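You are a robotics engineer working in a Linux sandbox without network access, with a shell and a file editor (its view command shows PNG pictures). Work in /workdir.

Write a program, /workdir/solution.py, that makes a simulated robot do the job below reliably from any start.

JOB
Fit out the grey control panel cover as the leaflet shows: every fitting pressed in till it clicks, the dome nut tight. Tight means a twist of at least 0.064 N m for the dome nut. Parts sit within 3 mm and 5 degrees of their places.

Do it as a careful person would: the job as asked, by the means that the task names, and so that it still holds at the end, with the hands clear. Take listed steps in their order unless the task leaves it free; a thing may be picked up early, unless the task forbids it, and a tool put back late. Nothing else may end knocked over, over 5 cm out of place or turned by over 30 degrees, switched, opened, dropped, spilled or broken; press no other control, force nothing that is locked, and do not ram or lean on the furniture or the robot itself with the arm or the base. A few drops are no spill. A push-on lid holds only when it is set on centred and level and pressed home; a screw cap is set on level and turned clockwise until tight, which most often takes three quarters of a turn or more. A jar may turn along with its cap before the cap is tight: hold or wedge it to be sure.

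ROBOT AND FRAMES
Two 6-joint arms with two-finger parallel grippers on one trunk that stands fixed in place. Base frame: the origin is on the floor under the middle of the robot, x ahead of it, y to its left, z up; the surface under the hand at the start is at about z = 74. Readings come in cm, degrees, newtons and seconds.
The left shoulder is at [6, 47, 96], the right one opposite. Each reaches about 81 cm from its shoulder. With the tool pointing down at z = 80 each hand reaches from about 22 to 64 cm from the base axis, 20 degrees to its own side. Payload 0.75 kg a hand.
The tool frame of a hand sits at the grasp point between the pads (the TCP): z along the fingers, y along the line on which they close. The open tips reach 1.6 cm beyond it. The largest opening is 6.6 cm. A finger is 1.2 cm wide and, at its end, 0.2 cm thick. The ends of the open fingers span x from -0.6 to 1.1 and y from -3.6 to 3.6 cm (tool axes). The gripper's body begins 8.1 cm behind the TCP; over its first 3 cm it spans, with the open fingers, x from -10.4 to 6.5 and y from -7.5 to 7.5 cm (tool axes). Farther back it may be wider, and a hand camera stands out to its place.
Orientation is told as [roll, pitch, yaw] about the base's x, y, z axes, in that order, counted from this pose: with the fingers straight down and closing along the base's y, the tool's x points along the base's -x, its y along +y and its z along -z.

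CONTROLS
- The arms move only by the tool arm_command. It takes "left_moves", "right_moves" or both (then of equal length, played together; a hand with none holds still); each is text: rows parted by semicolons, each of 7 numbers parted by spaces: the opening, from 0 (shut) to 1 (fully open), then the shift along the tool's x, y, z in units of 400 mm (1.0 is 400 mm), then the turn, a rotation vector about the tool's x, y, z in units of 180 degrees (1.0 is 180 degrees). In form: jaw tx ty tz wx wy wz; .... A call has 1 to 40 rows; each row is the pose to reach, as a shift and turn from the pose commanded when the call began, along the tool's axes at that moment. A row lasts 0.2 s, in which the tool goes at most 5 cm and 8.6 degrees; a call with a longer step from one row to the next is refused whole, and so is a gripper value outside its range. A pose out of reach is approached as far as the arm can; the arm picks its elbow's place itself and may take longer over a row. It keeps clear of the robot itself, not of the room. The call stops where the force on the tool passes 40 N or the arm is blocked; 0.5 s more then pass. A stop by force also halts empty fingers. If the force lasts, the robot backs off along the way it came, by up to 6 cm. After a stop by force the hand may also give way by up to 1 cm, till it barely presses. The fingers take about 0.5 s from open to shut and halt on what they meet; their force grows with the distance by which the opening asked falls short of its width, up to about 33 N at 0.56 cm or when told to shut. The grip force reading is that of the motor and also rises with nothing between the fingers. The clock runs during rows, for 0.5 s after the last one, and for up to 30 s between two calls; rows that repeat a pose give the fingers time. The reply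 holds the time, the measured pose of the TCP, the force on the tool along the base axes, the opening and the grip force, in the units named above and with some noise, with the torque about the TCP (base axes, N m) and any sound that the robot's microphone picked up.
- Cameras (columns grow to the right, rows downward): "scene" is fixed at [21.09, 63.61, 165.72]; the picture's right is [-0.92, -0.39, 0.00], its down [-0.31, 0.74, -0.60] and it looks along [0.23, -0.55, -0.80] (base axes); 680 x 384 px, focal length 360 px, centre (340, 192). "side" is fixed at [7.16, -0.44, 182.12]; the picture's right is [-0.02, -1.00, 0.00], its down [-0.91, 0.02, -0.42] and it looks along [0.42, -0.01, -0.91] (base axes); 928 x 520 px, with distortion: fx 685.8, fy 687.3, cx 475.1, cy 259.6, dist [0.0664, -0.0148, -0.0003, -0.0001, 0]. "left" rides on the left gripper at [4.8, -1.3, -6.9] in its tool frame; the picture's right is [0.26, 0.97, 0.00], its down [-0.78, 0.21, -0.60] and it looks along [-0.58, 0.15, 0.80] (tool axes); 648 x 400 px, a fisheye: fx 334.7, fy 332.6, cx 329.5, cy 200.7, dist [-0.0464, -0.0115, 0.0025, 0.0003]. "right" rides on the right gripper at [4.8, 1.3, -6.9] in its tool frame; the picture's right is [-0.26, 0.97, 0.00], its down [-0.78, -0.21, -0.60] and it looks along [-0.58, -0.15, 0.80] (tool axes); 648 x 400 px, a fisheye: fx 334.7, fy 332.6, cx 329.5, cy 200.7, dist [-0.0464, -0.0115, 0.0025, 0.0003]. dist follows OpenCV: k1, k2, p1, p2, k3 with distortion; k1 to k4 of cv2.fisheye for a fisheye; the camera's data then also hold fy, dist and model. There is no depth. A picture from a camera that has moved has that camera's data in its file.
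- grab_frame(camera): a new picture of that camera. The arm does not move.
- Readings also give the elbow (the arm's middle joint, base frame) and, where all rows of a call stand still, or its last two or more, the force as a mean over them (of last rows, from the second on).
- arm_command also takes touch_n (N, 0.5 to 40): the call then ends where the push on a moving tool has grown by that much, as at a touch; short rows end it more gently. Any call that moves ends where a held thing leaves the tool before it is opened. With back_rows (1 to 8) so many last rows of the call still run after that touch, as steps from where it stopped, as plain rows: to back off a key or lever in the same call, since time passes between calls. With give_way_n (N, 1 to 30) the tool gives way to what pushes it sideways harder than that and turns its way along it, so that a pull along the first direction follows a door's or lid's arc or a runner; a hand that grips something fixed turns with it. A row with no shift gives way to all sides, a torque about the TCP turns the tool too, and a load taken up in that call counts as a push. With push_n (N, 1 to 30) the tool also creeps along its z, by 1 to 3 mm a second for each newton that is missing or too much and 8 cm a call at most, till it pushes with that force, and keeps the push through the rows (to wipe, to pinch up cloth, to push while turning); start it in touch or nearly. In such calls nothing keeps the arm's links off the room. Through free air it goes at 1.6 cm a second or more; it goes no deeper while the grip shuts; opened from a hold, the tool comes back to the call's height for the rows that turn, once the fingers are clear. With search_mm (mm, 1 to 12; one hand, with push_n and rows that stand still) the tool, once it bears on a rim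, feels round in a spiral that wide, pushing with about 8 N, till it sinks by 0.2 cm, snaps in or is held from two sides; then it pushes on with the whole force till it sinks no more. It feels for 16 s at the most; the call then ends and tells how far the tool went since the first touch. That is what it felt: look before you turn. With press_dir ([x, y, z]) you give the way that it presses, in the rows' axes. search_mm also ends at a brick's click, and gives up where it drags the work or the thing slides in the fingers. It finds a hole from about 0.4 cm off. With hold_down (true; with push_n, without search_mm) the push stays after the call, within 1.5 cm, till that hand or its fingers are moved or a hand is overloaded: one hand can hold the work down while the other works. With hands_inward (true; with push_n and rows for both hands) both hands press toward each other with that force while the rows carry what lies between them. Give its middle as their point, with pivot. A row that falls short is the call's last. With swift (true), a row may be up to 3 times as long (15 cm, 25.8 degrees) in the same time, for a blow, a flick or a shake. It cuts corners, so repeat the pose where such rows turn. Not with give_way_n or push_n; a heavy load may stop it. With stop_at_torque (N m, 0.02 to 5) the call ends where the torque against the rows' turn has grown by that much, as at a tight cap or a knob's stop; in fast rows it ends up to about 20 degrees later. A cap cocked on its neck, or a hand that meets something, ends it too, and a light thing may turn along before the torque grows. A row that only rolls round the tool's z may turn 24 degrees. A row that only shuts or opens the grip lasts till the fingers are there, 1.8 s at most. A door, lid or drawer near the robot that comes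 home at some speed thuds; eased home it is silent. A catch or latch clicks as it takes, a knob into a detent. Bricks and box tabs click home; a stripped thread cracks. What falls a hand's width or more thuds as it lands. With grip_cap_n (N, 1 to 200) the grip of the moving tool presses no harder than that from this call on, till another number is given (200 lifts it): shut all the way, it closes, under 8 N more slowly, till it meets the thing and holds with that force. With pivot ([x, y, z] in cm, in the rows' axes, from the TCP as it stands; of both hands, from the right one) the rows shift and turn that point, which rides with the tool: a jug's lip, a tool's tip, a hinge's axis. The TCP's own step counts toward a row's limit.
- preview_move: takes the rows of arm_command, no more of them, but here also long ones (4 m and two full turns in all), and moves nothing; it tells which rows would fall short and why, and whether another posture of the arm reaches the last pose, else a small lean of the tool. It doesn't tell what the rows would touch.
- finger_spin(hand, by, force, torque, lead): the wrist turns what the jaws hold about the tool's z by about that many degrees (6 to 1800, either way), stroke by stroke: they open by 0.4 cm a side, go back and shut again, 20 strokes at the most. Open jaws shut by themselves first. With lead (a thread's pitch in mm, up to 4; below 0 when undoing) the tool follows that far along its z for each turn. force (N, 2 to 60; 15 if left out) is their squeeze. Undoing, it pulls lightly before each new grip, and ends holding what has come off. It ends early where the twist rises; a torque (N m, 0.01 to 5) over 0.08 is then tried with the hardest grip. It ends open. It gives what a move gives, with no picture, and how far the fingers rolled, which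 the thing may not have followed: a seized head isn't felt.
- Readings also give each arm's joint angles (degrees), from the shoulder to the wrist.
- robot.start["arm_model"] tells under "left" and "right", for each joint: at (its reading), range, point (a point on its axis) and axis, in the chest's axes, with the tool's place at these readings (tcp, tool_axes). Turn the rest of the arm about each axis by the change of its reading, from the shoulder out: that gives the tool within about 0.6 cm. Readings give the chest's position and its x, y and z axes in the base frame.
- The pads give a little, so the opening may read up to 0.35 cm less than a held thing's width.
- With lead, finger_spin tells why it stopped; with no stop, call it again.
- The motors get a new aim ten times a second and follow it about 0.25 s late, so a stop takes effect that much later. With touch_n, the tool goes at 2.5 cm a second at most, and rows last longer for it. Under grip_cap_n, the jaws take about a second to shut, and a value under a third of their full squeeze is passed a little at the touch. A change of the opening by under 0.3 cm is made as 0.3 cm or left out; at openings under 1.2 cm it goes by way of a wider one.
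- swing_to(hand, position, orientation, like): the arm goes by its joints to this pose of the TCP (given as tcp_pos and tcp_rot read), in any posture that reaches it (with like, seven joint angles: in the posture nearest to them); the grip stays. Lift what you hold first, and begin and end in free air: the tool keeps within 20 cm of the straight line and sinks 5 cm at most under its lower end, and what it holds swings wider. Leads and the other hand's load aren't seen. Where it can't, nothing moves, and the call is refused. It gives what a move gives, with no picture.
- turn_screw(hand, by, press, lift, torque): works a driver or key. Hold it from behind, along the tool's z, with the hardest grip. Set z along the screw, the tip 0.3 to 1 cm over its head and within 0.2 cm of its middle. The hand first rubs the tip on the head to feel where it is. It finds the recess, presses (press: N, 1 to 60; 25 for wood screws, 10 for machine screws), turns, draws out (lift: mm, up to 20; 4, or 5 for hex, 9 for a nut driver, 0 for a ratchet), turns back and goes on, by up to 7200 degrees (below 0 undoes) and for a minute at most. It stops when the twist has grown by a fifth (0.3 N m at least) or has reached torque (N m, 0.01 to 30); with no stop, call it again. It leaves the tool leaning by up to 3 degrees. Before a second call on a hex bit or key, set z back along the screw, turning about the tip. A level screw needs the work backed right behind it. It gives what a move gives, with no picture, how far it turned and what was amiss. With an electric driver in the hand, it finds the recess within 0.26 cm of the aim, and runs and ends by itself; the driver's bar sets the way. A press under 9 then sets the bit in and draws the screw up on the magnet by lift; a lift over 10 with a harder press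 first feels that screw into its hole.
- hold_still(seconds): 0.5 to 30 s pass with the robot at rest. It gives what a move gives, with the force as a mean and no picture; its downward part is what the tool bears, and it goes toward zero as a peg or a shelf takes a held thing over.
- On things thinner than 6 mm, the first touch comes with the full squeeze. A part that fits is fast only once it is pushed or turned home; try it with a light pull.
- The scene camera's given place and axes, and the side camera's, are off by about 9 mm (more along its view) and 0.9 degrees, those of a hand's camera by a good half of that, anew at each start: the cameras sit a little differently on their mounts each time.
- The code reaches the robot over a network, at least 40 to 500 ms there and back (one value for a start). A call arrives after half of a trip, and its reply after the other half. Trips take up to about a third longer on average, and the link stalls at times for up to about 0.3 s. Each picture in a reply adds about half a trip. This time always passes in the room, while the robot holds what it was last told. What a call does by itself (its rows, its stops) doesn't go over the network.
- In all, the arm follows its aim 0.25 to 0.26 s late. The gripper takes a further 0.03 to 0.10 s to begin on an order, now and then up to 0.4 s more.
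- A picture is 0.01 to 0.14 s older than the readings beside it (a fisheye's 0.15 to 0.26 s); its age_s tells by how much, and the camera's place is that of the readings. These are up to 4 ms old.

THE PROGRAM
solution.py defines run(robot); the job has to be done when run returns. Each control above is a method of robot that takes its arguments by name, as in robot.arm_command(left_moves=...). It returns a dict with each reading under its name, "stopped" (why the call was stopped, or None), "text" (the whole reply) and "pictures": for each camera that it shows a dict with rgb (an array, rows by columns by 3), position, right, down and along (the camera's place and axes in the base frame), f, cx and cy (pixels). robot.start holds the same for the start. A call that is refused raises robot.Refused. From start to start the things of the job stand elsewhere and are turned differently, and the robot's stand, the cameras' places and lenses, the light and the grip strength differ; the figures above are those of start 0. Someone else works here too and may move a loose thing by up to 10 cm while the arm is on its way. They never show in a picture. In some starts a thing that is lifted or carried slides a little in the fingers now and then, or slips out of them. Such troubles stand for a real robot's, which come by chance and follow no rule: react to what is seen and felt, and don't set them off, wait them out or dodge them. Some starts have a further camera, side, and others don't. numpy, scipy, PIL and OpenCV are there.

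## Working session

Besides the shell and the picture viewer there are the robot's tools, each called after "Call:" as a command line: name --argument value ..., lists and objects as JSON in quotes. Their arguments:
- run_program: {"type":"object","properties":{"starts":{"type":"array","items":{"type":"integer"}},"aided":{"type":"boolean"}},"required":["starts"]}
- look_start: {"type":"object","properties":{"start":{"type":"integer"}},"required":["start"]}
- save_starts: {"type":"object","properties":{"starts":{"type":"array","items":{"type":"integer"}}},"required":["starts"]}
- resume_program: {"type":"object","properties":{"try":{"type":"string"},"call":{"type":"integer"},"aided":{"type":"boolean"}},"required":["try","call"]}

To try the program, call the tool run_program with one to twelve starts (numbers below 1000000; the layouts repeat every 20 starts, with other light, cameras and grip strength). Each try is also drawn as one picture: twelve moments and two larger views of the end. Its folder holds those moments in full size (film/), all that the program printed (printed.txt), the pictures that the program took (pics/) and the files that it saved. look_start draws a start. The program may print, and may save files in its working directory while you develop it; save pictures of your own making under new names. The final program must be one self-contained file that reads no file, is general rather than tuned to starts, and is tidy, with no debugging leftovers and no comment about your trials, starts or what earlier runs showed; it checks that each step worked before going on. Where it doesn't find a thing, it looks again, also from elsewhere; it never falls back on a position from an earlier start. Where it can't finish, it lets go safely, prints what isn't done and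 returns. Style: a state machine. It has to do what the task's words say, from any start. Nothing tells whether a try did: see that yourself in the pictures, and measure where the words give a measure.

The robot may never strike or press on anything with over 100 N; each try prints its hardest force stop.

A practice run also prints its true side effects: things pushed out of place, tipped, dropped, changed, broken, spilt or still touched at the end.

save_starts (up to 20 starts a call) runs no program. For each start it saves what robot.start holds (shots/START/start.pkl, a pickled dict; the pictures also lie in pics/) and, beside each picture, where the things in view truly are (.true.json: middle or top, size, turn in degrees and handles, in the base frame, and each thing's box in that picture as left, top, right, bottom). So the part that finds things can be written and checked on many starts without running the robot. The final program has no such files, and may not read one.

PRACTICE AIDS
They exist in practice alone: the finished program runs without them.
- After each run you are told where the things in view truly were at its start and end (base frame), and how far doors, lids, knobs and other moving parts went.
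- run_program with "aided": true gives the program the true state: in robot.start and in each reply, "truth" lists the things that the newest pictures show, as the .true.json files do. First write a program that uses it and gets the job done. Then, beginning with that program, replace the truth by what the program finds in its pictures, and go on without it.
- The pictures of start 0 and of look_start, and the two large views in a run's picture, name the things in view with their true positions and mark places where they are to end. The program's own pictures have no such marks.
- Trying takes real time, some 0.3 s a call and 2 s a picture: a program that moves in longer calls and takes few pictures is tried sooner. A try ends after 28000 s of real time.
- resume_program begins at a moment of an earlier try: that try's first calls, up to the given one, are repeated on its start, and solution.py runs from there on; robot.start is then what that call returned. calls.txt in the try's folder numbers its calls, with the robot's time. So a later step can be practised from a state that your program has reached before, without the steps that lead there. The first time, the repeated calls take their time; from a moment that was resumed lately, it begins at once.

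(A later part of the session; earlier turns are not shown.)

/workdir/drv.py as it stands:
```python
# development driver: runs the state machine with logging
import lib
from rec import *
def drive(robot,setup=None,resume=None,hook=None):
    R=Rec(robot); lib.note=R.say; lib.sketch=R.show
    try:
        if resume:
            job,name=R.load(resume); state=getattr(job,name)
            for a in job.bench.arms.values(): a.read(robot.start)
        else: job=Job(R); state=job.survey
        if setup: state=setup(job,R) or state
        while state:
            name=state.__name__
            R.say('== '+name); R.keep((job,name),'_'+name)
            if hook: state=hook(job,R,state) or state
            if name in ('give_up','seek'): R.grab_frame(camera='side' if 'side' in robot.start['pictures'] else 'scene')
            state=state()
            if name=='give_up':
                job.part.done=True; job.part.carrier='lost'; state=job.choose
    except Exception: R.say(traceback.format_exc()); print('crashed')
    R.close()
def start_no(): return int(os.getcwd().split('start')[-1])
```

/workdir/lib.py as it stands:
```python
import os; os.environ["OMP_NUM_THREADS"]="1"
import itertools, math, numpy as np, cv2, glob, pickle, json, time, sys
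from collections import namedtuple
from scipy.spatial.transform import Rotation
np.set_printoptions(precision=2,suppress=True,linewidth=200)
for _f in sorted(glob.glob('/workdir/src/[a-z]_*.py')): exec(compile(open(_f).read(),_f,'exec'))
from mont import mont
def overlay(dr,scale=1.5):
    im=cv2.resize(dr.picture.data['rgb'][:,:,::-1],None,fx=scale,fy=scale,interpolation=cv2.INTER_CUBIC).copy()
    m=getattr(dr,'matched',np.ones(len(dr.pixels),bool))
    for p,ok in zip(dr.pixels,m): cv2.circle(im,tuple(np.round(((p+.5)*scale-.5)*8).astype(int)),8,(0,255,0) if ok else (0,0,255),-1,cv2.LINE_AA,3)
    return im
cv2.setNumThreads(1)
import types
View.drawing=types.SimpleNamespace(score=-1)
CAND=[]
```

```bash
cd /workdir; cat nutx.py; cat rec.py; ls runs | sed 's/_start.*//' | uniq -c | tr '\n' ' '
```

```text
from drv import *
def gl(rep):
    for t in rep.get('truth',[]):
        if 'gland' in t['name']: return t['centre'][2],t['yaw'],t['tilt']
class X:
    def __init__(s,job,R): s.job,s.R,s.arm=job,R,job.arm; s.turned=0
    def st(s,tag,rep):
        a=s.arm
        s.R.say('EXP',tag,'%.0f'%s.turned,s.job.offset()[:3],'Fz %.0f'%a.force[2],'T %.2f'%rep['left_wrist_torque'][2],'lag %.1f'%(a.aim[5]-a.joints[5]),a.sounds,gl(rep),'w',a.opening,'g',rep['left_grasp_force'],'STOP' if rep['stopped'] else '')
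        return rep
    def land(s,push=8):
        a=s.arm; a.grip(0,grip_cap_n=200)
        a.settle(s.job.raised(1.25),0.08,0.2,3)
        s.st('land',a.follow(a.line(a.pose,s.job.raised(0.4),0.15),push=push)); s.push=push
    def stroke(s,step=10,to=150,sink=0.0,**kw):
        a=s.arm; q=a.joints[5]; ang=np.arange(step,to-q+1e-6,step)
        down=a.joints_for(shift(z=-1)@a.pose)-a.joints
        rep=a.send([a.aim+ROLL*x+down*sink*x/360 for x in ang],**kw); s.turned+=a.joints[5]-q
        return s.st('stroke',rep)
    def ease(s,push=2):
        a=s.arm; a.slack=np.zeros(6)
        s.st('ease',a.send([a.joints+SAG+a.yielding((0,0,-push))]*2))
    def back(s,by=300,w=3.8):
        a=s.arm; a.grip(w); s.st('back',a.send([a.aim-ROLL*by]*2))
    def pull(s):
        a=s.arm; a.relax(); rest=a.aim
        for f in (4,6,8,10,13):
            s.st('pull %d'%f,a.send([rest+a.yielding((0,0,f))]*3))
            if a.sounds: break
        a.send([rest]*2); a.relax()
    def corners(s):
        a,job,R=s.arm,s.job,s.R
        s.st('open',a.grip(4.5))
        a.move(shift(z=2.5)@a.pose)
        g=[p for p in job.bench.parts if p.kind=='gland'][0]
        seat=job.bench.place('cover')@g.seat
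        goal=min((seat@leaning(h,0,(0,0,1.0)) for h in (45,135,225,315)),key=lambda p:abs(backward('left',p)[5]-90))
        a.jaw=2.85; a.move(shift(z=2.5)@goal); R.grab_frame(camera='left'); a.settle(shift(z=.6)@goal,.06,.1,3); s.st('on',a.reach(goal)); rest=a.aim
        R.grab_frame(camera='left')
        for f in (8,16,24,30):
            s.st('press %d'%f,a.send([rest+a.yielding((0,0,-f))]*3))
            if a.sounds[-1]=='snap': break
        s.st('rest',a.send([rest]*2)); s.st('up',a.move(shift(z=2.5)@goal))
# development recorder
from lib import *
import os, traceback
class Rec:
    def __init__(s,robot,base=0):
        s._r=robot; s.start=robot.start; s.Refused=robot.Refused; s.n=base; s.f=open('dev.txt','a',buffering=1); s.t=robot.start['time_s']; s.w0=time.time(); s.hist=[]
    def say(s,*a): print('   ',*a,file=s.f)
    def __getattr__(s,name):
        if name.startswith('_'): raise AttributeError(name)
        def call(**kw):
            rep=getattr(s._r,name)(**kw); s.n+=1
            s.t=rep.get('time_s',s.t)
            opts={k:v for k,v in kw.items() if not k.endswith('_moves')}
            line='#%d t=%.1f w=%.0f %s %s'%(s.n,s.t,time.time()-s.w0,name,opts or '')
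            hs=[k[:-6] for k in kw if k.endswith('_moves')]+([kw['hand']] if 'hand' in kw else [])
            for h in hs:
                line+=' %s rows %d p%s F%s w%.2f g%.0f'%(h[0],kw.get(h+'_moves','').count(';')+1,rep[h+'_tcp_pos'],rep.get(h+'_mean force',rep[h+'_ft_force']),rep[h+'_gripper_width'],rep[h+'_grasp_force'])
            if rep.get('stopped'): line+=' STOP '+str(rep['stopped'])
            if name!='grab_frame':
                for l in rep['text'].split('\n'):
                    if l.strip() and not l.startswith(('left_','right_','time_s','chest','left joints','right joints')): line+='\n      >> '+l[:300]
            print(line,file=s.f)
            s.hist.append((s.n,name,kw,{k:v for k,v in rep.items() if k!='pictures'}))
            return rep
        return call
    def show(s,view,tag): 
        os.makedirs('ov',exist_ok=True)
        if hasattr(view.drawing,'pixels'): cv2.imwrite('ov/%03d_%s.jpg'%(s.n,tag),overlay(view.drawing,1.5),[1,88])
    def keep(s,obj,tag=''):
        os.makedirs('st',exist_ok=True)
        class P(pickle.Pickler):
            def persistent_id(self,o): return 'robot' if o is s else None
        with open('st/%03d%s.pkl'%(s.n,tag),'wb') as f: P(f).dump(obj)
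    def load(s,path):
        class U(pickle.Unpickler):
            def persistent_load(self,i): return s
        s.n=int(os.path.basename(path)[:-4].split('_')[0])
        return U(open(path,'rb')).load()
    def close(s): pickle.dump(s.hist,open('hist.pkl','wb'))
      1 002       1 003       3 004       1 005       1 006       1 007       6 008       6 009       1 010       1 011       1 012       1 013       1 014       1 015       8 016       2 017       1 018       1 019       1 020       1 021       1 022       1 023       1 024       1 025       1 026       1 027      12 028       1 029       3 030       4 031       4 032       4 033      12 034       1 035       1 036       4 037 
```

```bash
cd /workdir && ls && wc -l src/*.py && ls bak | tail -20
```

```text
F.json
P.json
P2.json
__pycache__
att.pkl
att_old.pkl
ba.py
bak
bias.py
build.py
cal.py
cam.py
cmp.py
collect.py
dev.py
dr.py
dropx.py
drv.py
e1.py
ed.py
exp.py
far.pkl
final.py
fing.py
fit0.py
hands.pkl
kd.py
kin.py
layouts.pkl
lb.sh
lg.sh
lib.py
mont.py
near_032.pkl
new.pkl
nutx.py
o1.txt
o2.txt
old.pkl
pics
plt.py
pmodel.py
probe.py
rec.py
res.sh
rp.py
runs
runs.txt
sc.py
sh2.py
shots
sol_dev.py
solution.py
src
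src_v1
start0
t1.py
t10.py
t11.py
t12.py
t13.py
t14.py
t15.py
t16.py
t17.py
t18.py
t19.py
t2.py
t20.py
t21.py
t22.py
t23.py
t24.py
t25.py
t26.py
t27.py
t28.py
t29.py
t3.py
t30.py
t31.py
t32.py
t33.py
t34.py
t35.py
t36.py
t37.py
t4.py
t5.py
t6.py
t7.py
t8.py
t9.py
tr.py
upg.py
v
va.pkl
vb.pkl
vc.pkl
views0.pkl
views1.pkl
   114 src/a_geom.py
   146 src/b_model.py
   374 src/c_vision.py
   197 src/d_arms.py
   192 src/e_kit.py
   285 src/f_bench.py
   617 src/g_job.py
  1925 total
final_031.py
final_034.py
src_016
src_025
src_030
src_032
src_033
src_037
```

```bash
cd /workdir && cat src/g_job.py
```

```text
# ----------------------------------------------------------------- the job

HANDLE = {"left": (-7.0, 4.0), "right": (-7.0, -4.5)}    # an empty pocket near a board's middle
VIEWPOINTS = {                               # for each arm, over its board and over the cover
    "left": {"left": ((46, 33), (52, 38), (38, 28)), "cover": ((42, 10), (38, 4), (44, 18))},
    "right": {"right": ((46, -23), (52, -30), (38, -25)), "cover": ((42, -8), (36, -4), (44, -14))},
}
LOOKOUTS = ((8, 0), (0, 0), (6, 10), (6, -10), (18, 0), (-8, 0))         # toward the shoulder and aside from a loss
PRESSED_BY_FINGERTIPS = ("grommet", "bezel", "window")   # too soft or too stiff to press home in the grip
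LIGHT_GRIP = {"grommet": 6, "nut": 10}       # N: the one squashes, the other has to settle on its thread
GAPS = (1.4, 0.7, -0.5)                      # room for the open fingers; with the last, they nudge a fitting aside
MOST_PECKS, MOST_SETBACKS = 36, 8
ROLL, ROLL_RANGE = np.eye(6)[5], 162.0       # the last joint, and how far it is turned either way
NUT_RUN = 1020.0                             # the nut runs freely for at least so many degrees
TIGHT = 0.18                                 # N m: the twist that is asked for, and the wrist's friction on top


def likeliest_hole(misses):
    """Where to try next, as an offset from the place where the hole was seen."""
    grid = np.mgrid[-0.6:0.601:0.025, -0.6:0.601:0.025]
    belief = (1 + (grid ** 2).sum(0) / 0.15 ** 2) ** -2
    for miss in misses:
        belief *= 1 - 0.9 * np.exp(-(((grid - miss[:, None, None]) ** 2).sum(0) / 0.1 ** 2) ** 2)
    return grid.reshape(2, -1)[:, cv2.GaussianBlur(belief, (0, 0), 3.0).argmax()]


def outward_from(side, point):
    """The level direction from a shoulder to a point."""
    direction = (point - SHOULDER[side]) * (1, 1, 0)
    return direction / np.linalg.norm(direction)


def facing_out(side, point, lean=0.0):
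    """A hand's pose with its fingertips at a point and its camera looking away from the shoulder."""
    return leaning(math.degrees(math.atan2(*(SHOULDER[side] - point)[1::-1])), lean, point)


class Job:
    """The state machine. Each state is a method that returns the next state."""

    def __init__(self, robot):
        self.robot, self.bench = robot, Bench(robot)
        self.arm = self.bench.arms["left"]
        self.part = self.plan = None         # the fitting in work, and how it is to be moved
        self.source = self.seat = None       # its pose before and after the move
        self.relay = None                    # where it is to stand on the table first
        self.gap = GAPS[0]
        self.dragged = {}                    # how far boards have been drawn nearer
        self.pecks, self.misses, self.drift = 0, [], np.zeros(2)         # of the search for its hole
        self.turned = 0.0                    # how far the nut has been screwed on

    # Helpers.

    def use(self, side):
        """Takes up work with one arm, with the other out of its way."""
        self.arm = self.bench.arms[side]
        self.park("left" if side == "right" else "right")
        return self.arm

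    def park(self, side):
        arm, outward = self.bench.arms[side], OUTWARD[side]
        if outward * arm.tip[1] < 22:
            arm.travel(leaning(180 - 15 * outward, 0, (40, 36 * outward, 90)))

    def find(self, carrier):
        """Seeks a board or the cover from one viewpoint after another."""
        arm, bench = self.arm, self.bench
        for x, y in VIEWPOINTS[arm.side].get(carrier, ()):
            arm.travel(leaning(180, -5, (x, y, 101)))
            view = View(self.robot, arm)
            if arm.mount is None and not bench.calibrate(view):
                note("not calibrated")  # dev
                continue
            for held in bench.on("hand"):
                view.hide(held)
            pose = bench.measure(view, carrier) if carrier in bench.found else None
            if pose is None:
                pose = bench.search(view, carrier)
            sketch(view, carrier)  # dev
            note("find", carrier, "%.2f" % view.drawing.score, bench.survey.state[12:])  # dev
            if pose is not None:
                return True
        return False

    def look(self, carrier):
        """A view of a board or the cover, and its pose (None if it isn't made out)."""
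        view = View(self.robot, self.arm)
        pose = self.bench.measure(view, carrier)
        sketch(view, carrier)  # dev
        note(carrier, "%.2f" % view.drawing.score, "surprise %.1f" % getattr(view, "surprise", -1))  # dev
        return view, pose

    def sight(self):
        """The pose of the fitting under the hand, or None if it isn't there."""
        part = self.part
        if part.carrier == "table":
            view = View(self.robot, self.arm)
            pose, score = self.bench.loose(view, part, part.pose)
        else:
            view, base = self.look(part.carrier)
            if base is None:
                return None
            doubt = 0.3 if part.setbacks else 0.1
            pose, score = self.bench.refine(view, part, base, (doubt, doubt, 0.01, 0.1, 0.1, 5 * doubt * part.play))
        sketch(view, "part")  # dev
        note("part %.2f" % score, "off", to_twist(inverse(self.bench.where(part)) @ pose))  # dev
        return pose if score > 0.3 else None

    def overlook(self, pose, height, back, aside):
        """A view of a place from a height, so far toward the shoulder and aside; None if the arm can't get there."""
        arm, point = self.arm, np.r_[pose[:2, 3], height]
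        outward = outward_from(arm.side, point)
        for more, lean in ((0, 0), (3, -12), (6, -24), (10, -30), (-4, 0)):
            hand = facing_out(arm.side, point - (back + more) * outward + aside * np.cross(outward, (0, 0, 1)), lean)
            if strain(arm.side, hand) < math.inf:
                arm.travel(hand)
                view = View(self.robot, arm)
                for carrier in (arm.side, "cover"):
                    self.bench.measure(view, carrier)
                return view
        return None

    def pinpoint(self, pose):
        """Takes two closer looks at what may be the stray fitting, and notes how it lies where they meet."""
        bench, part, views, sightings = self.bench, self.part, [], []
        for aside in (4, -4):
            view = self.overlook(pose, CRUISE, 0, aside)
            pose = view and bench.spot(view, part, pose, 3.0)
            if view: view.drawing = getattr(view, "best", view.drawing); sketch(view, "near")  # dev
            if pose is None:
                return False
            views.append(view)
            sightings.append(pose)
        pose, score = bench.attitude(views, part, sightings)
        sketch(view, "attitude")  # dev
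        note("RESULT stray", pose[:3, 3], "tilt %.0f score %.2f" % (tilt_of(pose), score), "moved", (pose - sightings[1])[:3, 3])  # dev
        part.sightings.append(pose[:2, 3])
        if score < 0.4:
            return False
        bench.put(part, "table", pose)
        board, pocket = part.home
        part.strayed = tilt_of(pose) > 6 or math.dist(pose[:3, 3], (bench.place(board) @ pocket)[:3, 3]) > 0.7
        return True

    def holding(self):
        return 0.4 * self.plan.grasp.width < self.arm.opening < self.plan.grasp.width + 0.6

    def raised(self, height):
        """The hand's pose with the held fitting so high above its seat."""
        return shift(z=height) @ self.seat @ inverse(self.part.pose)

    def peeking(self):
        """A pose above the seat from which the camera sees the hole past the held fitting."""
        height = self.part.entry + 1.9
        hand = self.raised(height)
        aside = max(self.part.size.half) + 0.3 - height * math.tan(math.radians(30 - self.plan.grasp.lean))
        return shift(*(-np.clip(aside, 0.0, 1.5) * hand[:2, 0])) @ hand

    def free_spot(self):
        """Where on the table the held fitting is most easily stood."""
        spots = [level(RELAY[0], RELAY[1] + aside, TABLE + self.part.size.peg, yaw)
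                 for aside in (0, -6, 6) for yaw in range(-90, 91, 15)]
        return min(spots, key=lambda spot: abs(yaw_of(spot)) / 10 + abs(spot[1, 3] - RELAY[1]) / 2
                   + strain(self.arm.side, spot @ self.plan.target @ inverse(self.part.pose)))

    def offset(self):
        """The twist from the seat to the held fitting, in the base's axes."""
        at = shift(*self.seat[:3, 3])
        return to_twist(inverse(at) @ self.arm.pose @ self.part.pose @ inverse(self.seat) @ at)

    def snapped(self):
        return self.arm.sounds[-1:] == ["snap"]

    def popped(self):
        return self.arm.sounds[-1:] == ["pop"]

    def bear_down(self, most):
        """Pushes straight down, harder and harder, until a snap is heard."""
        arm, rest, force = self.arm, self.arm.aim, 0
        while not self.snapped() and force < most:
            harder = force + (6 if force else 12)
            forces = np.r_[np.linspace(force, harder, 4)[1:], harder]
            force = harder
            if arm.send([rest + arm.yielding((0, 0, -f)) for f in forces])["stopped"]:
                return
            note("force", force, arm.tip, arm.force)  # dev
        if force:
            arm.send([rest + arm.yielding((0, 0, -force / 2)), rest, rest])

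    def let_go(self, clearance):
        """Stops pushing, opens the fingers by a clearance and draws them up."""
        arm = self.arm
        arm.lean(1.0)
        arm.grip(arm.opening + clearance)
        arm.move(shift(z=self.part.size.height + self.part.size.peg + 1.0) @ arm.pose)

    def slide_board(self, side, by):
        """Draws a board along with the shut fingertips in an empty pocket."""
        arm = self.use(side)

        def hand(height):
            poses = [facing_out(side, apply(board, (*HANDLE[side], height)), lean) for lean in (0, -10, -20)]
            return next((pose for pose in poses if stretch(side, pose) < 56.5), poses[-1])

        arm.jaw = 0.0
        for _ in range(2):
            board = self.bench.place(side)
            arm.travel(hand(1.5))
            board = self.look(side)[1]
            if board is not None or not self.find(side):
                break
        if board is None:
            return False
        arm.move(hand(0.5), 0.5)
        arm.reach(hand(-0.65))
        note("hooked", arm.tip - apply(hand(-0.65), FINGERTIP), arm.force)  # dev
        before = arm.tip
        arm.reach(shift(*by) @ hand(-0.65), 0.4)
        note("drawn", arm.tip - before, "for", by, arm.force)  # dev
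        arm.lean(0.0)
        moved = (arm.tip - before) * (1, 1, 0)
        arm.move(shift(z=5.0) @ arm.pose)
        self.bench.survey.locate(side, (*(board[:3, 3] + moved), yaw_of(board)), (0.7, 0.7, 0.05, 4.0))
        return self.look(side)[1] is not None or self.find(side)

    def peck(self):
        """Sets the peg down lightly on the likeliest place of the hole, always from the
        same side so that the joints' friction acts alike. Returns how deep it went."""
        arm, peg, aside = self.arm, self.part.entry, likeliest_hole(self.misses)
        outward = outward_from(arm.side, self.seat[:3, 3])
        back = -0.35 * outward + 0.25 * np.cross(outward, (0, 0, 1))
        path = [shift(z=max(peg + 0.6 - self.offset()[2], 0.0)) @ arm.pose]
        for share, height in itertools.zip_longest((1, 1, 0.4), (0.9, 0.9, 0.7, 0.5, 0.35, 0.2, 0.05, -0.1, -0.25), fillvalue=0):
            path.append(shift(*(np.r_[aside - self.drift, 0] + share * back)) @ self.raised(peg + height))
        arm.follow([arm.joints_for(pose) for pose in path], push=4.0)
        landed = self.offset()
        note("peck", aside, "landed", landed, "depth %.2f" % (peg - landed[2]), "Fz %.0f" % arm.force[2])  # dev
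        self.drift += 0.4 * np.clip(landed[:2] - aside, -0.2, 0.2)
        self.misses.append(landed[:2])
        self.pecks += 1
        return peg - landed[2]

    # States.

    def survey(self):
        """Finds both boards and the cover."""
        for side, carrier in (("right", "right"), ("right", "cover"), ("left", "cover"), ("left", "left")):
            self.use(side)
            if not self.find(carrier) and carrier != "cover":
                return self.finish
        ready = "cover" in self.bench.found and all(arm.mount is not None for arm in self.bench.arms.values())
        return self.choose if ready else self.finish

    def choose(self):
        """Picks the next fitting in the leaflet's order, and the hand and grasp for it."""
        bench = self.bench
        waiting = [part for part in bench.parts if not part.done]
        if not waiting:
            return self.finish
        part = self.part = min(waiting, key=lambda p: (p.step, p is not self.part, p.carrier != self.arm.side))
        if part.setbacks > MOST_SETBACKS:
            return self.give_up
        source, seat = bench.where(part), bench.place("cover") @ part.seat
        for self.gap in GAPS if part.strayed else GAPS[:1]:
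            self.plan, self.relay = plan_route(part, bench.arms, source, seat, bench.room(part, self.gap))
            if self.plan.side is not None:
                break
        note("PLAN", part.kind, self.plan.side, "%.1f" % self.plan.cost, self.plan.grasp, "relay" if self.relay is not None else "", self.gap)  # dev
        far = self.plan.side is None or (part.carrier not in self.dragged and stretch(
            self.plan.side, hand_on(source @ self.plan.source, self.plan.grasp)) > 58)
        if far and part.carrier in BOARDS and part.step > 4:
            return self.draw_nearer
        if self.plan.side is None:
            return self.seek if part.strayed else self.give_up
        self.use(self.plan.side)
        return self.approach

    def draw_nearer(self):
        """Brings a board's far pockets within easy reach."""
        side, place = self.part.carrier, self.bench.where(self.part)[:3, 3]
        distance = np.clip(math.dist(place[:2], SHOULDER[side][:2]) - 56.0, 2.0, 10.0)
        by = -distance * outward_from(side, apply(self.bench.place(side), (*HANDLE[side], 0)))
        if side in self.dragged:
            self.part.setbacks += 3
        self.dragged[side] = self.dragged.get(side, 0.0) + by
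        return self.choose if self.slide_board(side, by) else self.give_up

    def approach(self):
        """Brings the open fingers down around the fitting, by sight."""
        part, arm, plan = self.part, self.arm, self.plan
        arm.jaw = min(plan.grasp.width + max(self.gap, 0.7), FULL_OPENING)
        above = shift(z=part.size.height + 1.0)
        arm.travel(above @ hand_on(self.bench.where(part) @ plan.source, plan.grasp))
        for _ in range(3):
            self.source = self.sight()
            if self.source is None:
                return self.seek
            goal = hand_on(self.source @ plan.source, plan.grasp)
            miss = to_twist(inverse(shift(*arm.tip)) @ arm.pose @ inverse(above @ goal) @ shift(*arm.tip))
< truncated lines 300-310 >
        """Looks from higher up for a fitting that isn't where it was thought to be."""
        bench, part, arm = self.bench, self.part, self.arm
        carrier, last = part.carrier, arm.pose @ part.pose if part.carrier == "hand" else bench.where(part)
        note("RESULT seek", part.kind, carrier, last[:3, 3])  # dev
        part.carrier, part.setbacks, arm.jaw = None, part.setbacks + 1, FULL_OPENING
        for back, aside in LOOKOUTS:
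            view = self.overlook(last, 92.0, back, aside)
            if view is None:
                continue
            if carrier in BOARDS and bench.still_on(view, part, carrier):
                return self.choose
            pose = bench.spot(view, part, last, 25.0)
            view.drawing = getattr(view, "best", view.drawing); sketch(view, "far")  # dev
            if pose is not None and self.pinpoint(pose):
                return self.choose
        return self.give_up

    def grasp(self):
        part, arm, plan = self.part, self.arm, self.plan
        arm.grip(0, grip_cap_n=LIGHT_GRIP.get(part.kind, 200))
        note("opening", arm.opening, "for", plan.grasp.width)  # dev
        if not self.holding():
            self.let_go(1.4)
            return self.seek
        # The pads square the fitting up between them; along them it stays where it was.
        meant = hand_on(self.source @ plan.source, plan.grasp) @ shift(*FINGERTIP)
        slip = to_twist(inverse(arm.pose @ shift(*FINGERTIP)) @ meant)
        note("slip", slip)  # dev
        part.carrier = "hand"
        part.pose = (shift(*FINGERTIP) @ from_twist(slip * (1, 0, 1, 0, 1, 0)) @ shift(*-FINGERTIP)
                     @ inverse(hand_on(np.eye(4), plan.grasp)))
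        self.pecks, self.misses, self.drift = 0, [], np.zeros(2)
        return self.carry

    def carry(self):
        part, arm = self.part, self.arm
        place = self.bench.place("cover") @ part.seat if self.relay is None else self.relay
        self.seat = place @ self.plan.target
        lift = arm.line(arm.pose, shift(z=part.size.peg + 0.6) @ arm.pose, 0.5)
        arm.travel(self.peeking() if self.relay is None else self.raised(1.5), path=lift)
        if not self.holding():
            return self.seek
        return self.aim if self.relay is None else self.stand

    def stand(self):
        """Puts the fitting on the table, to be taken afresh."""
        part, arm = self.part, self.arm
        view = View(self.robot, arm)
        part.pose = self.bench.in_hand(view, part)
        sketch(view, "held")  # dev
        arm.move(self.raised(0.5))
        arm.reach(self.raised(-0.3), 0.15)
        note("stood", self.offset())  # dev
        if not self.holding():
            return self.seek
        self.bench.put(part, "table", shift(*self.offset()[:2]) @ self.relay)
        part.setbacks += not upright(self.relay)
        self.let_go(1.4)
        return self.choose

    def aim(self):
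        """Sees how the fitting lies in the hand and where its hole is."""
        bench, part, arm = self.bench, self.part, self.arm
        view = View(self.robot, arm)
        before, part.pose = part.pose, bench.in_hand(view, part)
        sketch(view, "held")  # dev
        view.hide(part)
        cover = bench.measure(view, "cover", focus=part.seat[:3, 3])
        sketch(view, "cover")  # dev
        note("cover %.2f" % view.drawing.score, "surprise %.1f" % getattr(view, "surprise", -1))  # dev
        if cover is None:
            part.setbacks += 1
            if part.setbacks > MOST_SETBACKS or not self.find("cover"):
                return self.give_up
            self.seat = bench.place("cover") @ part.seat @ self.plan.target
            arm.travel(shift(z=0.5 * part.setbacks) @ self.peeking())
            return self.aim
        seat, end = cover @ part.seat @ self.plan.target, (0, 0, -part.size.peg)
        change = apply(arm.pose @ part.pose, end) - apply(arm.pose @ before, end) - (seat - self.seat)[:3, 3]
        note("vs survey", to_twist(inverse(bench.place("cover") @ part.seat) @ cover @ part.seat), "change", change)  # dev
        if self.misses and np.hypot(*change[:2]) < 0.12:
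            part.pose = before               # nothing new: the misses so far still count
        else:
            self.seat, self.misses = seat, []
        if stretch(arm.side, self.raised(0.0)) > 60.1:
            return self.set_aside
        arm.sounds.clear()
        arm.move(self.raised(part.entry + 0.9), 0.5)
        return self.insert

    def insert(self):
        depth = self.peck()
        if not self.holding():
            return self.seek
        if self.part.kind == "nut" and depth > 0.15:
            return self.start_nut
        if self.snapped() or depth > 0.45 or (depth > 0.25 and self.arm.force[2] < 7):
            return self.press
        return self.insert if self.pecks % 6 else self.back_off

    def back_off(self):
        """Lifts a fitting that hasn't found its hole, for another look."""
        self.arm.move(shift(z=self.part.entry + 0.9 - self.offset()[2]) @ self.arm.pose, 0.4)
        self.arm.move(self.peeking(), 0.5)
        if not self.holding():
            return self.seek
        return self.aim if self.pecks < MOST_PECKS else self.set_aside

    def set_aside(self):
        """Takes a fitting that won't go in as it is held to the table, for a new grasp."""
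        self.part.setbacks += 2
        self.relay = self.free_spot()
        return self.carry

    def press(self):
        """Presses the fitting home while it is still held."""
        part, arm = self.part, self.arm
        arm.reach(shift(*self.offset()[:2]) @ self.raised(-0.1))
        note("home", self.offset(), arm.force)  # dev
        most = {"grommet": math.inf, "bezel": 0.4}.get(part.kind, part.size.peg - 0.4)       # these two tip in the grip
        if not self.snapped() and self.offset()[2] > most:
            return self.back_off
        if part.kind not in PRESSED_BY_FINGERTIPS + ("collar",):
            self.bear_down(24)
        return self.release

    def release(self):
        part = self.part
        part.carrier, part.pose, part.pushes = "cover", part.seat, 0
        self.let_go(1.0)
        part.done = self.snapped()
        note("RESULT", part.kind, part.done, self.pecks, self.arm.sounds)  # dev
        return self.choose if part.done else self.inspect if part.kind == "collar" else self.push

    def push(self):
        """Presses on a fitting in its hole with both fingertips until it clicks."""
        part = self.part
        plan = plan_push(part, self.bench.arms, self.seat)
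        note("PUSH", plan.side, "%.1f" % plan.cost, plan.grasp)  # dev
        arm = self.use(plan.side)
        arm.jaw, goal = plan.grasp.width, hand_on(self.seat, plan.grasp)
        arm.travel(shift(z=1.2) @ goal, height=self.seat[2, 3] + part.size.height + 2.0)
        arm.move(shift(z=0.6) @ goal)
        note("above", arm.tip - apply(goal, FINGERTIP))  # dev
        arm.sounds.clear()
        arm.reach(goal)
        note("on", arm.tip - apply(goal, FINGERTIP), arm.force)  # dev
        if arm.tip[2] < apply(goal, FINGERTIP)[2] + 0.95:
            self.bear_down(30)
        arm.move(shift(z=2.0) @ arm.pose)
        part.done, part.pushes = self.snapped(), part.pushes + 1
        note("RESULT pushed", part.kind, part.done)  # dev
        return self.choose if part.done else self.inspect

    def inspect(self):
        """Looks at a fitting that hasn't clicked. The collar never does: it only has to lie in its place.
        Any other is pressed once more, which must leave it flush, or taken out and put in again."""
        bench, part, arm = self.bench, self.part, self.arm
        arm.grip(FULL_OPENING)
        view = View(self.robot, arm)
        cover = bench.measure_around(view, part)
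        if cover is None:
            return self.seek
        pose, score = bench.refine(view, part, cover, (0.25, 0.25, 0.5, 3.5, 3.5, part.play))
        sketch(view, "seated")  # dev
        off = to_twist(inverse(cover @ part.seat) @ pose)
        note("RESULT inspect %.2f" % score, off)  # dev
        if score < (0.3 if part.kind == "collar" else 0.6):
            return self.seek
        in_hole = np.hypot(*off[:2]) < 0.3 and off[2] < 0.6 * part.size.peg
        flush = in_hole and off[2] < 0.1
        if in_hole and part.kind == "collar" or flush and part.pushes > 1:
            part.done = True
            return self.choose
        part.setbacks += 1
        if flush or in_hole and part.pushes % 2 and np.hypot(*off[3:5]) < 5:
            self.seat = cover @ part.seat
            return self.push
        part.pose = inverse(cover) @ pose
        return self.choose

    def start_nut(self):
        """Sets the nut down on the gland's thread."""
        part, arm = self.part, self.arm
        arm.follow(arm.line(arm.pose, shift(*self.offset()[:2]) @ self.raised(-0.05), 0.15), push=4.0)
        note("landed", self.offset(), arm.force)  # dev
        if self.offset()[2] > 0.22:
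            return self.back_off
        part.carrier, part.pose, self.turned = "cover", part.seat, 0.0
        return self.regrip

    def regrip(self):
        """Winds the wrist back and takes the nut afresh, gently and square on its flats."""
        arm, width = self.arm, self.plan.grasp.width
        back = NUT_PERIOD * ((arm.joints[5] + ROLL_RANGE) // NUT_PERIOD)
        joints = backward(arm.side, shift(z=0.1) @ hand_on(self.seat, self.plan.grasp))
        joints[5] = backward(arm.side, arm.pose)[5] - back
        arm.lean(2.0)
        for _ in range(3):
            arm.grip(width + 1.3)
            arm.move(shift(z=1.0) @ arm.pose, 0.5)
            arm.send([arm.aim - ROLL * back] * 2)
            arm.move(forward(arm.side, joints), 0.3)
            before = arm.pose  # dev
            arm.grip(0, grip_cap_n=5)
            note("regrip", (before - forward(arm.side, joints))[:3, 3], (arm.pose - before)[:3, 3], arm.opening, arm.sounds)  # dev
            if arm.opening < width + 0.07:
                break
            back = -NUT_PERIOD / 3
            joints[5] -= back
        if not self.holding():
            self.let_go(1.4)
            return self.give_up if self.turned else self.seek
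        arm.lean(2.0)
        arm.grip(0, grip_cap_n=200)
        return self.screw

    def screw(self):
        """Turns the nut clockwise, slowly when it is nearly home. Bearing down on it keeps the gland in."""
        arm, start = self.arm, self.arm.joints[5]
        if self.popped():
            return self.press_gland
        if self.turned > 2 * NUT_RUN:
            return self.give_up
        if start > ROLL_RANGE - 20:
            return self.regrip
        arm.lean(18.0)
        step = 10.0 if self.turned < NUT_RUN - 10 else 1.0
        angle = min(ROLL_RANGE - start, 38 * step, NUT_RUN - self.turned if step > 5 else math.inf)
        reply = arm.send([arm.aim + ROLL * a for a in np.linspace(0, angle, 2 + int(angle / step))[1:]], stop_at_torque=0.1 if step < 5 else 0.13)
        self.turned += arm.joints[5] - start
        note("turned %.0f" % self.turned, (arm.pose - self.seat)[:3, 3], "Fz %.0f" % arm.force[2], "T %.2f" % arm.twist, "lag %.1f" % (arm.aim[5] - arm.joints[5]), arm.opening, arm.sounds, bool(reply["stopped"]))  # dev
        return self.tighten if reply["stopped"] or arm.twist > 0.15 else self.screw

    def tighten(self):
        """Turns on in small steps until the wrist feels well over the twist that is asked for."""
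        arm, start, felt = self.arm, self.arm.joints[5], 0
        arm.lean(12.0)
        while felt < 2 and arm.aim[5] < start + 8:
            arm.send([arm.aim + ROLL * (0.0 if felt else 0.8)] * 3)
            felt = felt + 1 if arm.twist > TIGHT else 0
            note("twist", arm.twist, "lag %.2f" % (arm.aim[5] - arm.joints[5]), "moved %.2f" % (arm.joints[5] - start), arm.opening)  # dev
        self.turned += arm.joints[5] - start
        if felt < 2 or self.popped():
            return self.screw
        if self.turned < NUT_RUN - 200:
            return self.unscrew
        self.let_go(1.4)
        self.part.done = not self.popped()
        note("RESULT nut", self.part.done, "%.0f" % self.turned, arm.sounds)  # dev
        return self.choose if self.part.done else self.regrip

    def unscrew(self):
        """Takes off a nut that has jammed on its first turn, to set it on again."""
        part, arm = self.part, self.arm
        part.setbacks += 1
        note("RESULT jammed", self.turned)  # dev
        if arm.joints[5] - self.turned < -ROLL_RANGE - 5 or part.setbacks > MOST_SETBACKS:
            return self.give_up
        arm.lean(2.0)
        arm.send([arm.aim - ROLL * a for a in np.linspace(0, self.turned + 5, 30)])
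        self.seat = level(*self.seat[:3, 3], yaw_of(arm.pose @ inverse(hand_on(np.eye(4), self.plan.grasp))))
        part.carrier, part.pose = "hand", inverse(arm.pose) @ self.seat
        return self.back_off

    def press_gland(self):
        """Presses the gland in again when it has sprung out, by its corners on both sides of the nut."""
        part, arm, cover = self.part, self.arm, self.bench.place("cover")
        part.setbacks += 1
        if part.setbacks > MOST_SETBACKS:
            self.bench.under(part).done = False
            return self.give_up
        back = (yaw_of(cover) + 45 - yaw_of(arm.pose @ frame(DOWN))) % 90
        back -= 90 * (arm.joints[5] - back < -ROLL_RANGE)
        arm.lean(8.0)
        arm.send([arm.aim - ROLL * a for a in np.linspace(0, back, 10)])
        self.turned -= back
        arm.lean(2.0)
        arm.grip(self.plan.grasp.width + 0.25)
        arm.reach(shift(z=cover[2, 3] + 1.0 - arm.tip[2]) @ arm.pose)
        note("on gland", arm.tip[2] - cover[2, 3], arm.force, arm.opening)  # dev
        self.bear_down(30)
        note("RESULT gland again", self.snapped(), "%.0f" % self.turned)  # dev
        arm.move(shift(z=0.6) @ arm.pose)
        return self.regrip

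    def give_up(self):
        """Sets down or lets go of what the hand still holds."""
        part, arm = self.part, self.arm
        note("RESULT GIVE UP", part.kind, part.carrier, arm.opening)  # dev
        if part.carrier == "hand" and self.holding():
            self.seat = self.free_spot() @ self.plan.target
            arm.travel(self.raised(1.5))
            arm.reach(self.raised(-0.2))
        self.let_go(1.4)
        return self.finish

    def finish(self):
        """Puts the boards back, takes the hands away and tells what isn't done."""
        for side, by in self.dragged.items():
            if not self.slide_board(side, -by):
                print(f"The {side} board may not be back in its place.")
        for side, arm in self.bench.arms.items():
            arm.travel(leaning(180, 0, (42, 50 * OUTWARD[side], 98)))
        missing = [part.kind for part in self.bench.parts if not part.done]
        print("Not fitted: " + ", ".join(missing) + "." if missing else "All fittings are in and the dome nut is tight.")
        return None
```

```bash
cd /workdir && cp -r src bak/src_038 && sed -n 296,312p src/g_job.py && cat src/d_arms.py
```

```text
            if self.source is None:
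                return self.seek
            goal = hand_on(self.source @ plan.source, plan.grasp)
            miss = to_twist(inverse(shift(*arm.tip)) @ arm.pose @ inverse(above @ goal) @ shift(*arm.tip))
            note("miss", miss)  # dev
            if np.abs(miss[:3]).max() < 0.6 and np.abs(miss[3:]).max() < 2.5:
                break
            arm.move(above @ goal, 0.5)
        if np.hypot(*miss[:2]) > 0.25:
            arm.move(shift(z=-0.6) @ above @ goal)
        arm.settle(goal, 0.15, 0.13, 3)
        note("down", arm.tip - apply(goal, FINGERTIP))  # dev
        return self.grasp

    def seek(self):
        """Looks from higher up for a fitting that isn't where it was thought to be."""
        bench, part, arm = self.bench, self.part, self.arm
# -------------------------------------------------------------------- arms

FULL_OPENING = 6.59
CRUISE = 85.5                                # height of the fingertips on their way
SAG = np.array([0.0, -0.35, -0.15, 0.0, 0.0, 0.0])       # how far a motor's aim leads its joint at rest
PLAY = np.array([0.1, 0.85, 0.5, 0.15, 0.25, 0.15])      # and by how much more while it moves
STIFFNESS = np.array([43.0, 265.0, 227.0, 10.4, 37.0, 10.4])     # of the joints, N m per radian


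class Survey:
    """A Kalman filter over the zero errors of the joints and over the places
    (x, y, z, yaw) of the two boards and the cover."""

    ZEROS = {"left": slice(0, 6), "right": slice(6, 12)}
    PLACES = {"left": slice(12, 16), "right": slice(16, 20), "cover": slice(20, 24)}
    NOISE = np.array([0.1, 0.1, 0.1, 0.3, 0.3, 0.3])

    def __init__(self):
        self.state = np.zeros(24)
        self.covariance = np.diag(np.r_[np.tile([1.5, 1.2, 1.5, 3.0, 3.0, 2.0], 2), np.ones(12)] ** 2)

    def zero(self, side):
        return self.state[self.ZEROS[side]]

    def place(self, name):
        return level(*self.state[self.PLACES[name]])

    def locate(self, name, place, spread):
        """Forgets where a thing was and starts again from a rough place."""
        slot = self.PLACES[name]
        self.state[slot] = place
        self.covariance[slot, :] = self.covariance[:, slot] = 0.0
        self.covariance[slot, slot] = np.diag(np.square(spread))

    def _mismatch(self, state, arm, name, seen):
        """The twist about the fingertips from where a thing should be to where it was seen."""
        hand = forward(arm.side, arm.joints + state[self.ZEROS[arm.side]])
        pivot = shift(*apply(hand, FINGERTIP))
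        return to_twist(inverse(pivot) @ hand @ seen @ inverse(level(*state[self.PLACES[name]])) @ pivot)

    def _slope(self, state, arm, name, seen):
        base, slope = self._mismatch(state, arm, name, seen), np.zeros((6, 24))
        for i in np.r_[self.ZEROS[arm.side], self.PLACES[name]]:
            slope[:, i] = (self._mismatch(state + 1e-4 * np.eye(24)[i], arm, name, seen) - base) / 1e-4
        return base, slope

    def spread(self, arm, name):
        """How far a thing may be seen off its place, as a twist about the fingertips."""
        _, slope = self._slope(self.state, arm, name, inverse(arm.pose) @ self.place(name))
        return np.sqrt(np.diag(slope @ self.covariance @ slope.T) + self.NOISE ** 2)

    def loosen(self, name, distance):
        """Allows for a thing having been nudged."""
        slot = self.PLACES[name]
        self.covariance[slot, slot] += np.diag(np.square([distance, distance, 0.0, 3 * distance]))

    def surprise(self, arm, name, seen, covariance):
        """How many standard deviations lie between a sighting and what was expected."""
        mismatch, slope = self._slope(self.state, arm, name, seen)
        total = slope @ self.covariance @ slope.T + covariance + np.diag(self.NOISE ** 2)
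        return math.sqrt(mismatch @ np.linalg.solve(total, mismatch))

    def update(self, arm, name, seen, covariance):
        state = self.state
        for _ in range(3):
            mismatch, slope = self._slope(state, arm, name, seen)
            total = slope @ self.covariance @ slope.T + covariance + np.diag(self.NOISE ** 2)
            gain = self.covariance @ slope.T @ np.linalg.inv(total)
            state = self.state - gain @ (mismatch + slope @ (self.state - state))
        self.state, self.covariance = state, self.covariance - gain @ total @ gain.T


class Arm:
    """One arm. Goals are true poses: the joints' zero errors and their
    friction are allowed for on the way to the motors."""

    def __init__(self, robot, side, survey):
        self.robot, self.side, self.survey = robot, side, survey
        self.read(robot.start)
        self.aim, self.slack = self.joints + SAG, np.zeros(6)
        self.jaw = min(self.opening, FULL_OPENING)
        self.mount = None                    # the tool's pose in its camera's frame
        self.sounds = []                     # fittings snapping in and popping out

    def read(self, reply):
        axes = Rotation.from_euler("xyz", reply[self.side + "_tcp_rot"], degrees=True).as_matrix() @ DOWN
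        self.reading = frame(axes, reply[self.side + "_tcp_pos"])
        self.joints = backward(self.side, self.reading)
        self.opening = reply[self.side + "_gripper_width"]
        self.force = np.array(reply.get(self.side + "_mean force", reply[self.side + "_ft_force"]))
        self.twist = reply[self.side + "_wrist_torque"][2]

    @property
    def pose(self):
        return forward(self.side, self.joints + self.survey.zero(self.side))

    @property
    def tip(self):
        return apply(self.pose, FINGERTIP)

    def joints_for(self, pose):
        return backward(self.side, pose) - self.survey.zero(self.side)

    def send(self, aims, **options):
        """Plays the motors' aims as rows, with more rows where a step is too long."""
        path = [(self.aim, forward(self.side, self.aim))]
        for aim in aims:
            start = path[-1][0]
            step = to_twist(inverse(path[-1][1]) @ forward(self.side, aim))
            most = 22.0 if np.array_equal(aim[:5], start[:5]) else 7.8
            angle = max(np.linalg.norm(step[3:]), np.abs(aim - start).max())
            count = 1 + int(max(np.linalg.norm(step[:3]) / 4.5, angle / most))
            path += [(q, forward(self.side, q)) for q in np.linspace(start, aim, count + 1)[1:]]
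        for first in range(0, len(path) - 1, 40):
            base, rows = inverse(path[first][1]), []
            for self.aim, pose in path[first + 1:first + 41]:
                twist = to_twist(base @ pose) / (40, 40, 40, 180, 180, 180)
                rows.append(" ".join(f"{value:.6f}" for value in (self.jaw / FULL_OPENING, *twist)))
            reply = self.robot.arm_command(**{self.side + "_moves": ";".join(rows)}, **options)
            self.read(reply)
            self.sounds += [sound for sound in ("snap", "pop") if sound in reply["text"].partition("heard")[2]]
            if reply["stopped"] or "out of reach" in reply["text"]:      # the rest of the rows did not run
                self.aim = self.joints + SAG + PLAY * self.slack
                break
        return reply

    def follow(self, path, push=0.0):
        """Moves through a list of joint readings, leading each joint by its friction,
        and then pushes straight down with a force (N)."""
        previous, aims = self.joints, []
        for q in path:
            self.slack = np.clip(self.slack + (q - previous) / (0.03 + 0.1 * PLAY), -1, 1)
            aims.append(q + SAG + PLAY * self.slack)
            previous = q
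        if push:
            aims += [aims[-1] + self.yielding((0, 0, -force)) for force in np.linspace(0, push, 4)[1:]]
        return self.send(aims + aims[-1:])

    def glide(self, path):
        """Follows a path that ends in free air, and learns from where the joints come to rest."""
        before = self.joints
        reply = self.follow(path)
        lead = self.aim - self.joints - SAG
        stuck = np.abs(self.joints - before) < 0.1
        self.slack = np.where(stuck, np.clip(lead / PLAY, -1, 1), self.slack)
        far = np.abs(self.joints - before).max() > 8
        self.aim = self.aim - (0.8 if far else 0.4) * (lead - PLAY * self.slack)
        return reply

    def line(self, start, goal, step):
        distance = np.linalg.norm(to_twist(inverse(start) @ goal) * (1, 1, 1, 0.4, 0.4, 0.4))
        distance = max(distance, 0.35 * np.abs(backward(self.side, goal) - backward(self.side, start))[:3].max())
        return [self.joints_for(between(start, goal, f)) for f in np.linspace(0, 1, 2 + int(distance / step))[1:]]

    def move(self, goal, step=1.0):
        """Goes straight to a pose in free air."""
        return self.glide(self.line(self.pose, goal, step))

    def reach(self, goal, step=0.2):
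        """Goes straight and slowly to a pose, expecting to touch something."""
        return self.follow(self.line(self.pose, goal, step))

    def lean(self, force):
        """Bears straight down with a force (N) on what the hand touches, and pushes no other way."""
        self.slack = np.zeros(6)
        return self.send([self.joints + SAG + self.yielding((0, 0, -force))] * 2)

    def settle(self, goal, sideways, upward, tries=4):
        """Goes straight to a pose, and again until the fingertips are that near it."""
        for _ in range(tries):
            self.move(goal)
            miss = self.tip - apply(goal, FINGERTIP)
            if np.hypot(*miss[:2]) < sideways and abs(miss[2]) < upward:
                return True
        return False

    def travel(self, goal, height=CRUISE, path=()):
        """Rises, swings over by the joints and comes down on the goal from above."""
        start = forward(self.side, path[-1] + self.survey.zero(self.side)) if len(path) else self.pose
        low, high = (apply(p, FINGERTIP)[2] for p in (start, goal))
        up, over = shift(z=max(height - low, 0.0)) @ start, shift(z=max(height - high, 1.0)) @ goal
        a, b = backward(self.side, up), backward(self.side, over)
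        count = 3 + int(max(np.linalg.norm(up[:3, 3] - over[:3, 3]) / 3.2, np.abs(b - a).max() / 6.0))
        swing = [forward(self.side, a + (b - a) * (f - 0.1 * math.sin(2 * math.pi * f)))
                 for f in np.linspace(0, 1, count + 1)[1:]]
        swing = [self.joints_for(shift(z=max(height - apply(p, FINGERTIP)[2], 0.0)) @ p) for p in swing]
        down = self.line(over, goal, 1.5)
        return self.glide(list(path) + self.line(start, up, 2.0) + swing + down + down[-1:])

    def grip(self, opening, rows=2, **options):
        self.jaw = min(opening, FULL_OPENING)
        return self.send([self.aim] * rows, **options)

    def yielding(self, force):
        """How far the joints give, in degrees, when the fingertips push with a force (N)."""
        lever = tip_jacobian(self.side, self.joints) * 0.573
        return np.degrees(lever.T @ force / STIFFNESS)
```

```bash
cd /workdir && cat drv.py && cat sol_dev.py && cat lg.sh && cat res.sh && cat build.py && ls runs | tail -30
```

```text
# development driver: runs the state machine with logging
import lib
from rec import *
def drive(robot,setup=None,resume=None,hook=None):
    R=Rec(robot); lib.note=R.say; lib.sketch=R.show
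    try:
        if resume:
            job,name=R.load(resume); state=getattr(job,name)
            for a in job.bench.arms.values(): a.read(robot.start)
        else: job=Job(R); state=job.survey
        if setup: state=setup(job,R) or state
        while state:
            name=state.__name__
            R.say('== '+name); R.keep((job,name),'_'+name)
            if hook: state=hook(job,R,state) or state
            if name in ('give_up','seek'): R.grab_frame(camera='side' if 'side' in robot.start['pictures'] else 'scene')
            state=state()
            if name=='give_up':
                job.part.done=True; job.part.carrier='lost'; state=job.choose
    except Exception: R.say(traceback.format_exc()); print('crashed')
    R.close()
def start_no(): return int(os.getcwd().split('start')[-1])
import sys; sys.path.insert(0,'/workdir')
from drv import *
def run(robot): drive(robot)
#!/bin/bash
# compact log: lg.sh run [from-call]
sed -e 's/np.float64//g; s/arm_command//; s/grab_frame.*/pic/; s/  */ /g; s/\([0-9]\.[0-9][0-9]\)[0-9]\{4,\}/\1/g; s/\[ /[/g; s/ w=[0-9]*//' runs/$1/dev.txt | grep -v -e 'stops so far' -e '>> stopped' | awk -v from=${2:-0} -v to=${3:-99999} '/^#/{n=substr($1,2)+0} n>=from && n<=to' | cut -c1-${W:-200}
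#!/bin/bash
# batch summary: res.sh NNN
for d in runs/$1_start*; do echo "${d#runs/} $(grep -o '^#[0-9]* t=[0-9]*' $d/dev.txt | tail -1): $(grep -h RESULT $d/dev.txt | sed "s/ *RESULT //; s/ \['snap'\]//; s/ \[\]//; s/ True//; s/ False/!/; s/ lamp//; s/pushed [a-z]*/P/; s/  */ /g" | tr '\n' ';')"; grep -A30 Traceback $d/dev.txt | tail -8; done
# joins src/ into one file without the development lines
import glob,re,sys,ast
head='''"""Fits out the control panel cover as its leaflet shows.

The hand cameras find the two parts boards, the cover and each fitting by laying
drawn outlines on their pictures. A state machine (Job) then takes the fittings in
the leaflet's order, feels each into its hole, presses it in until it clicks, and
screws the dome nut tight.
"""

import itertools
import math
from collections import namedtuple

import cv2
import numpy as np
from scipy.spatial.transform import Rotation
'''
tail='''def run(robot):
    state = Job(robot).survey
    while state is not None:
        state = state()
'''
parts=[head]
for f in sorted(glob.glob('/workdir/src/[a-z]_*.py')):
    parts.append(''.join(l for l in open(f) if not l.rstrip().endswith('# dev')).strip('\n')+'\n')
parts.append(tail)
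text='\n\n'.join(parts)
ast.parse(text)
assert 'note(' not in text and 'sketch(' not in text and '# dev' not in text
open(sys.argv[1] if len(sys.argv)>1 else '/workdir/final.py','w').write(text)
print(len(text.splitlines()),'lines')
031_start140
031_start143
031_start144
031_start158
032_start104
032_start121
032_start126
032_start132
033_start125
033_start129
033_start131
033_start136
034_start200
034_start201
034_start202
034_start203
034_start204
034_start205
034_start206
034_start207
034_start208
034_start209
034_start210
034_start211
035_start0
036_start0
037_start200
037_start204
037_start212
037_start218
```

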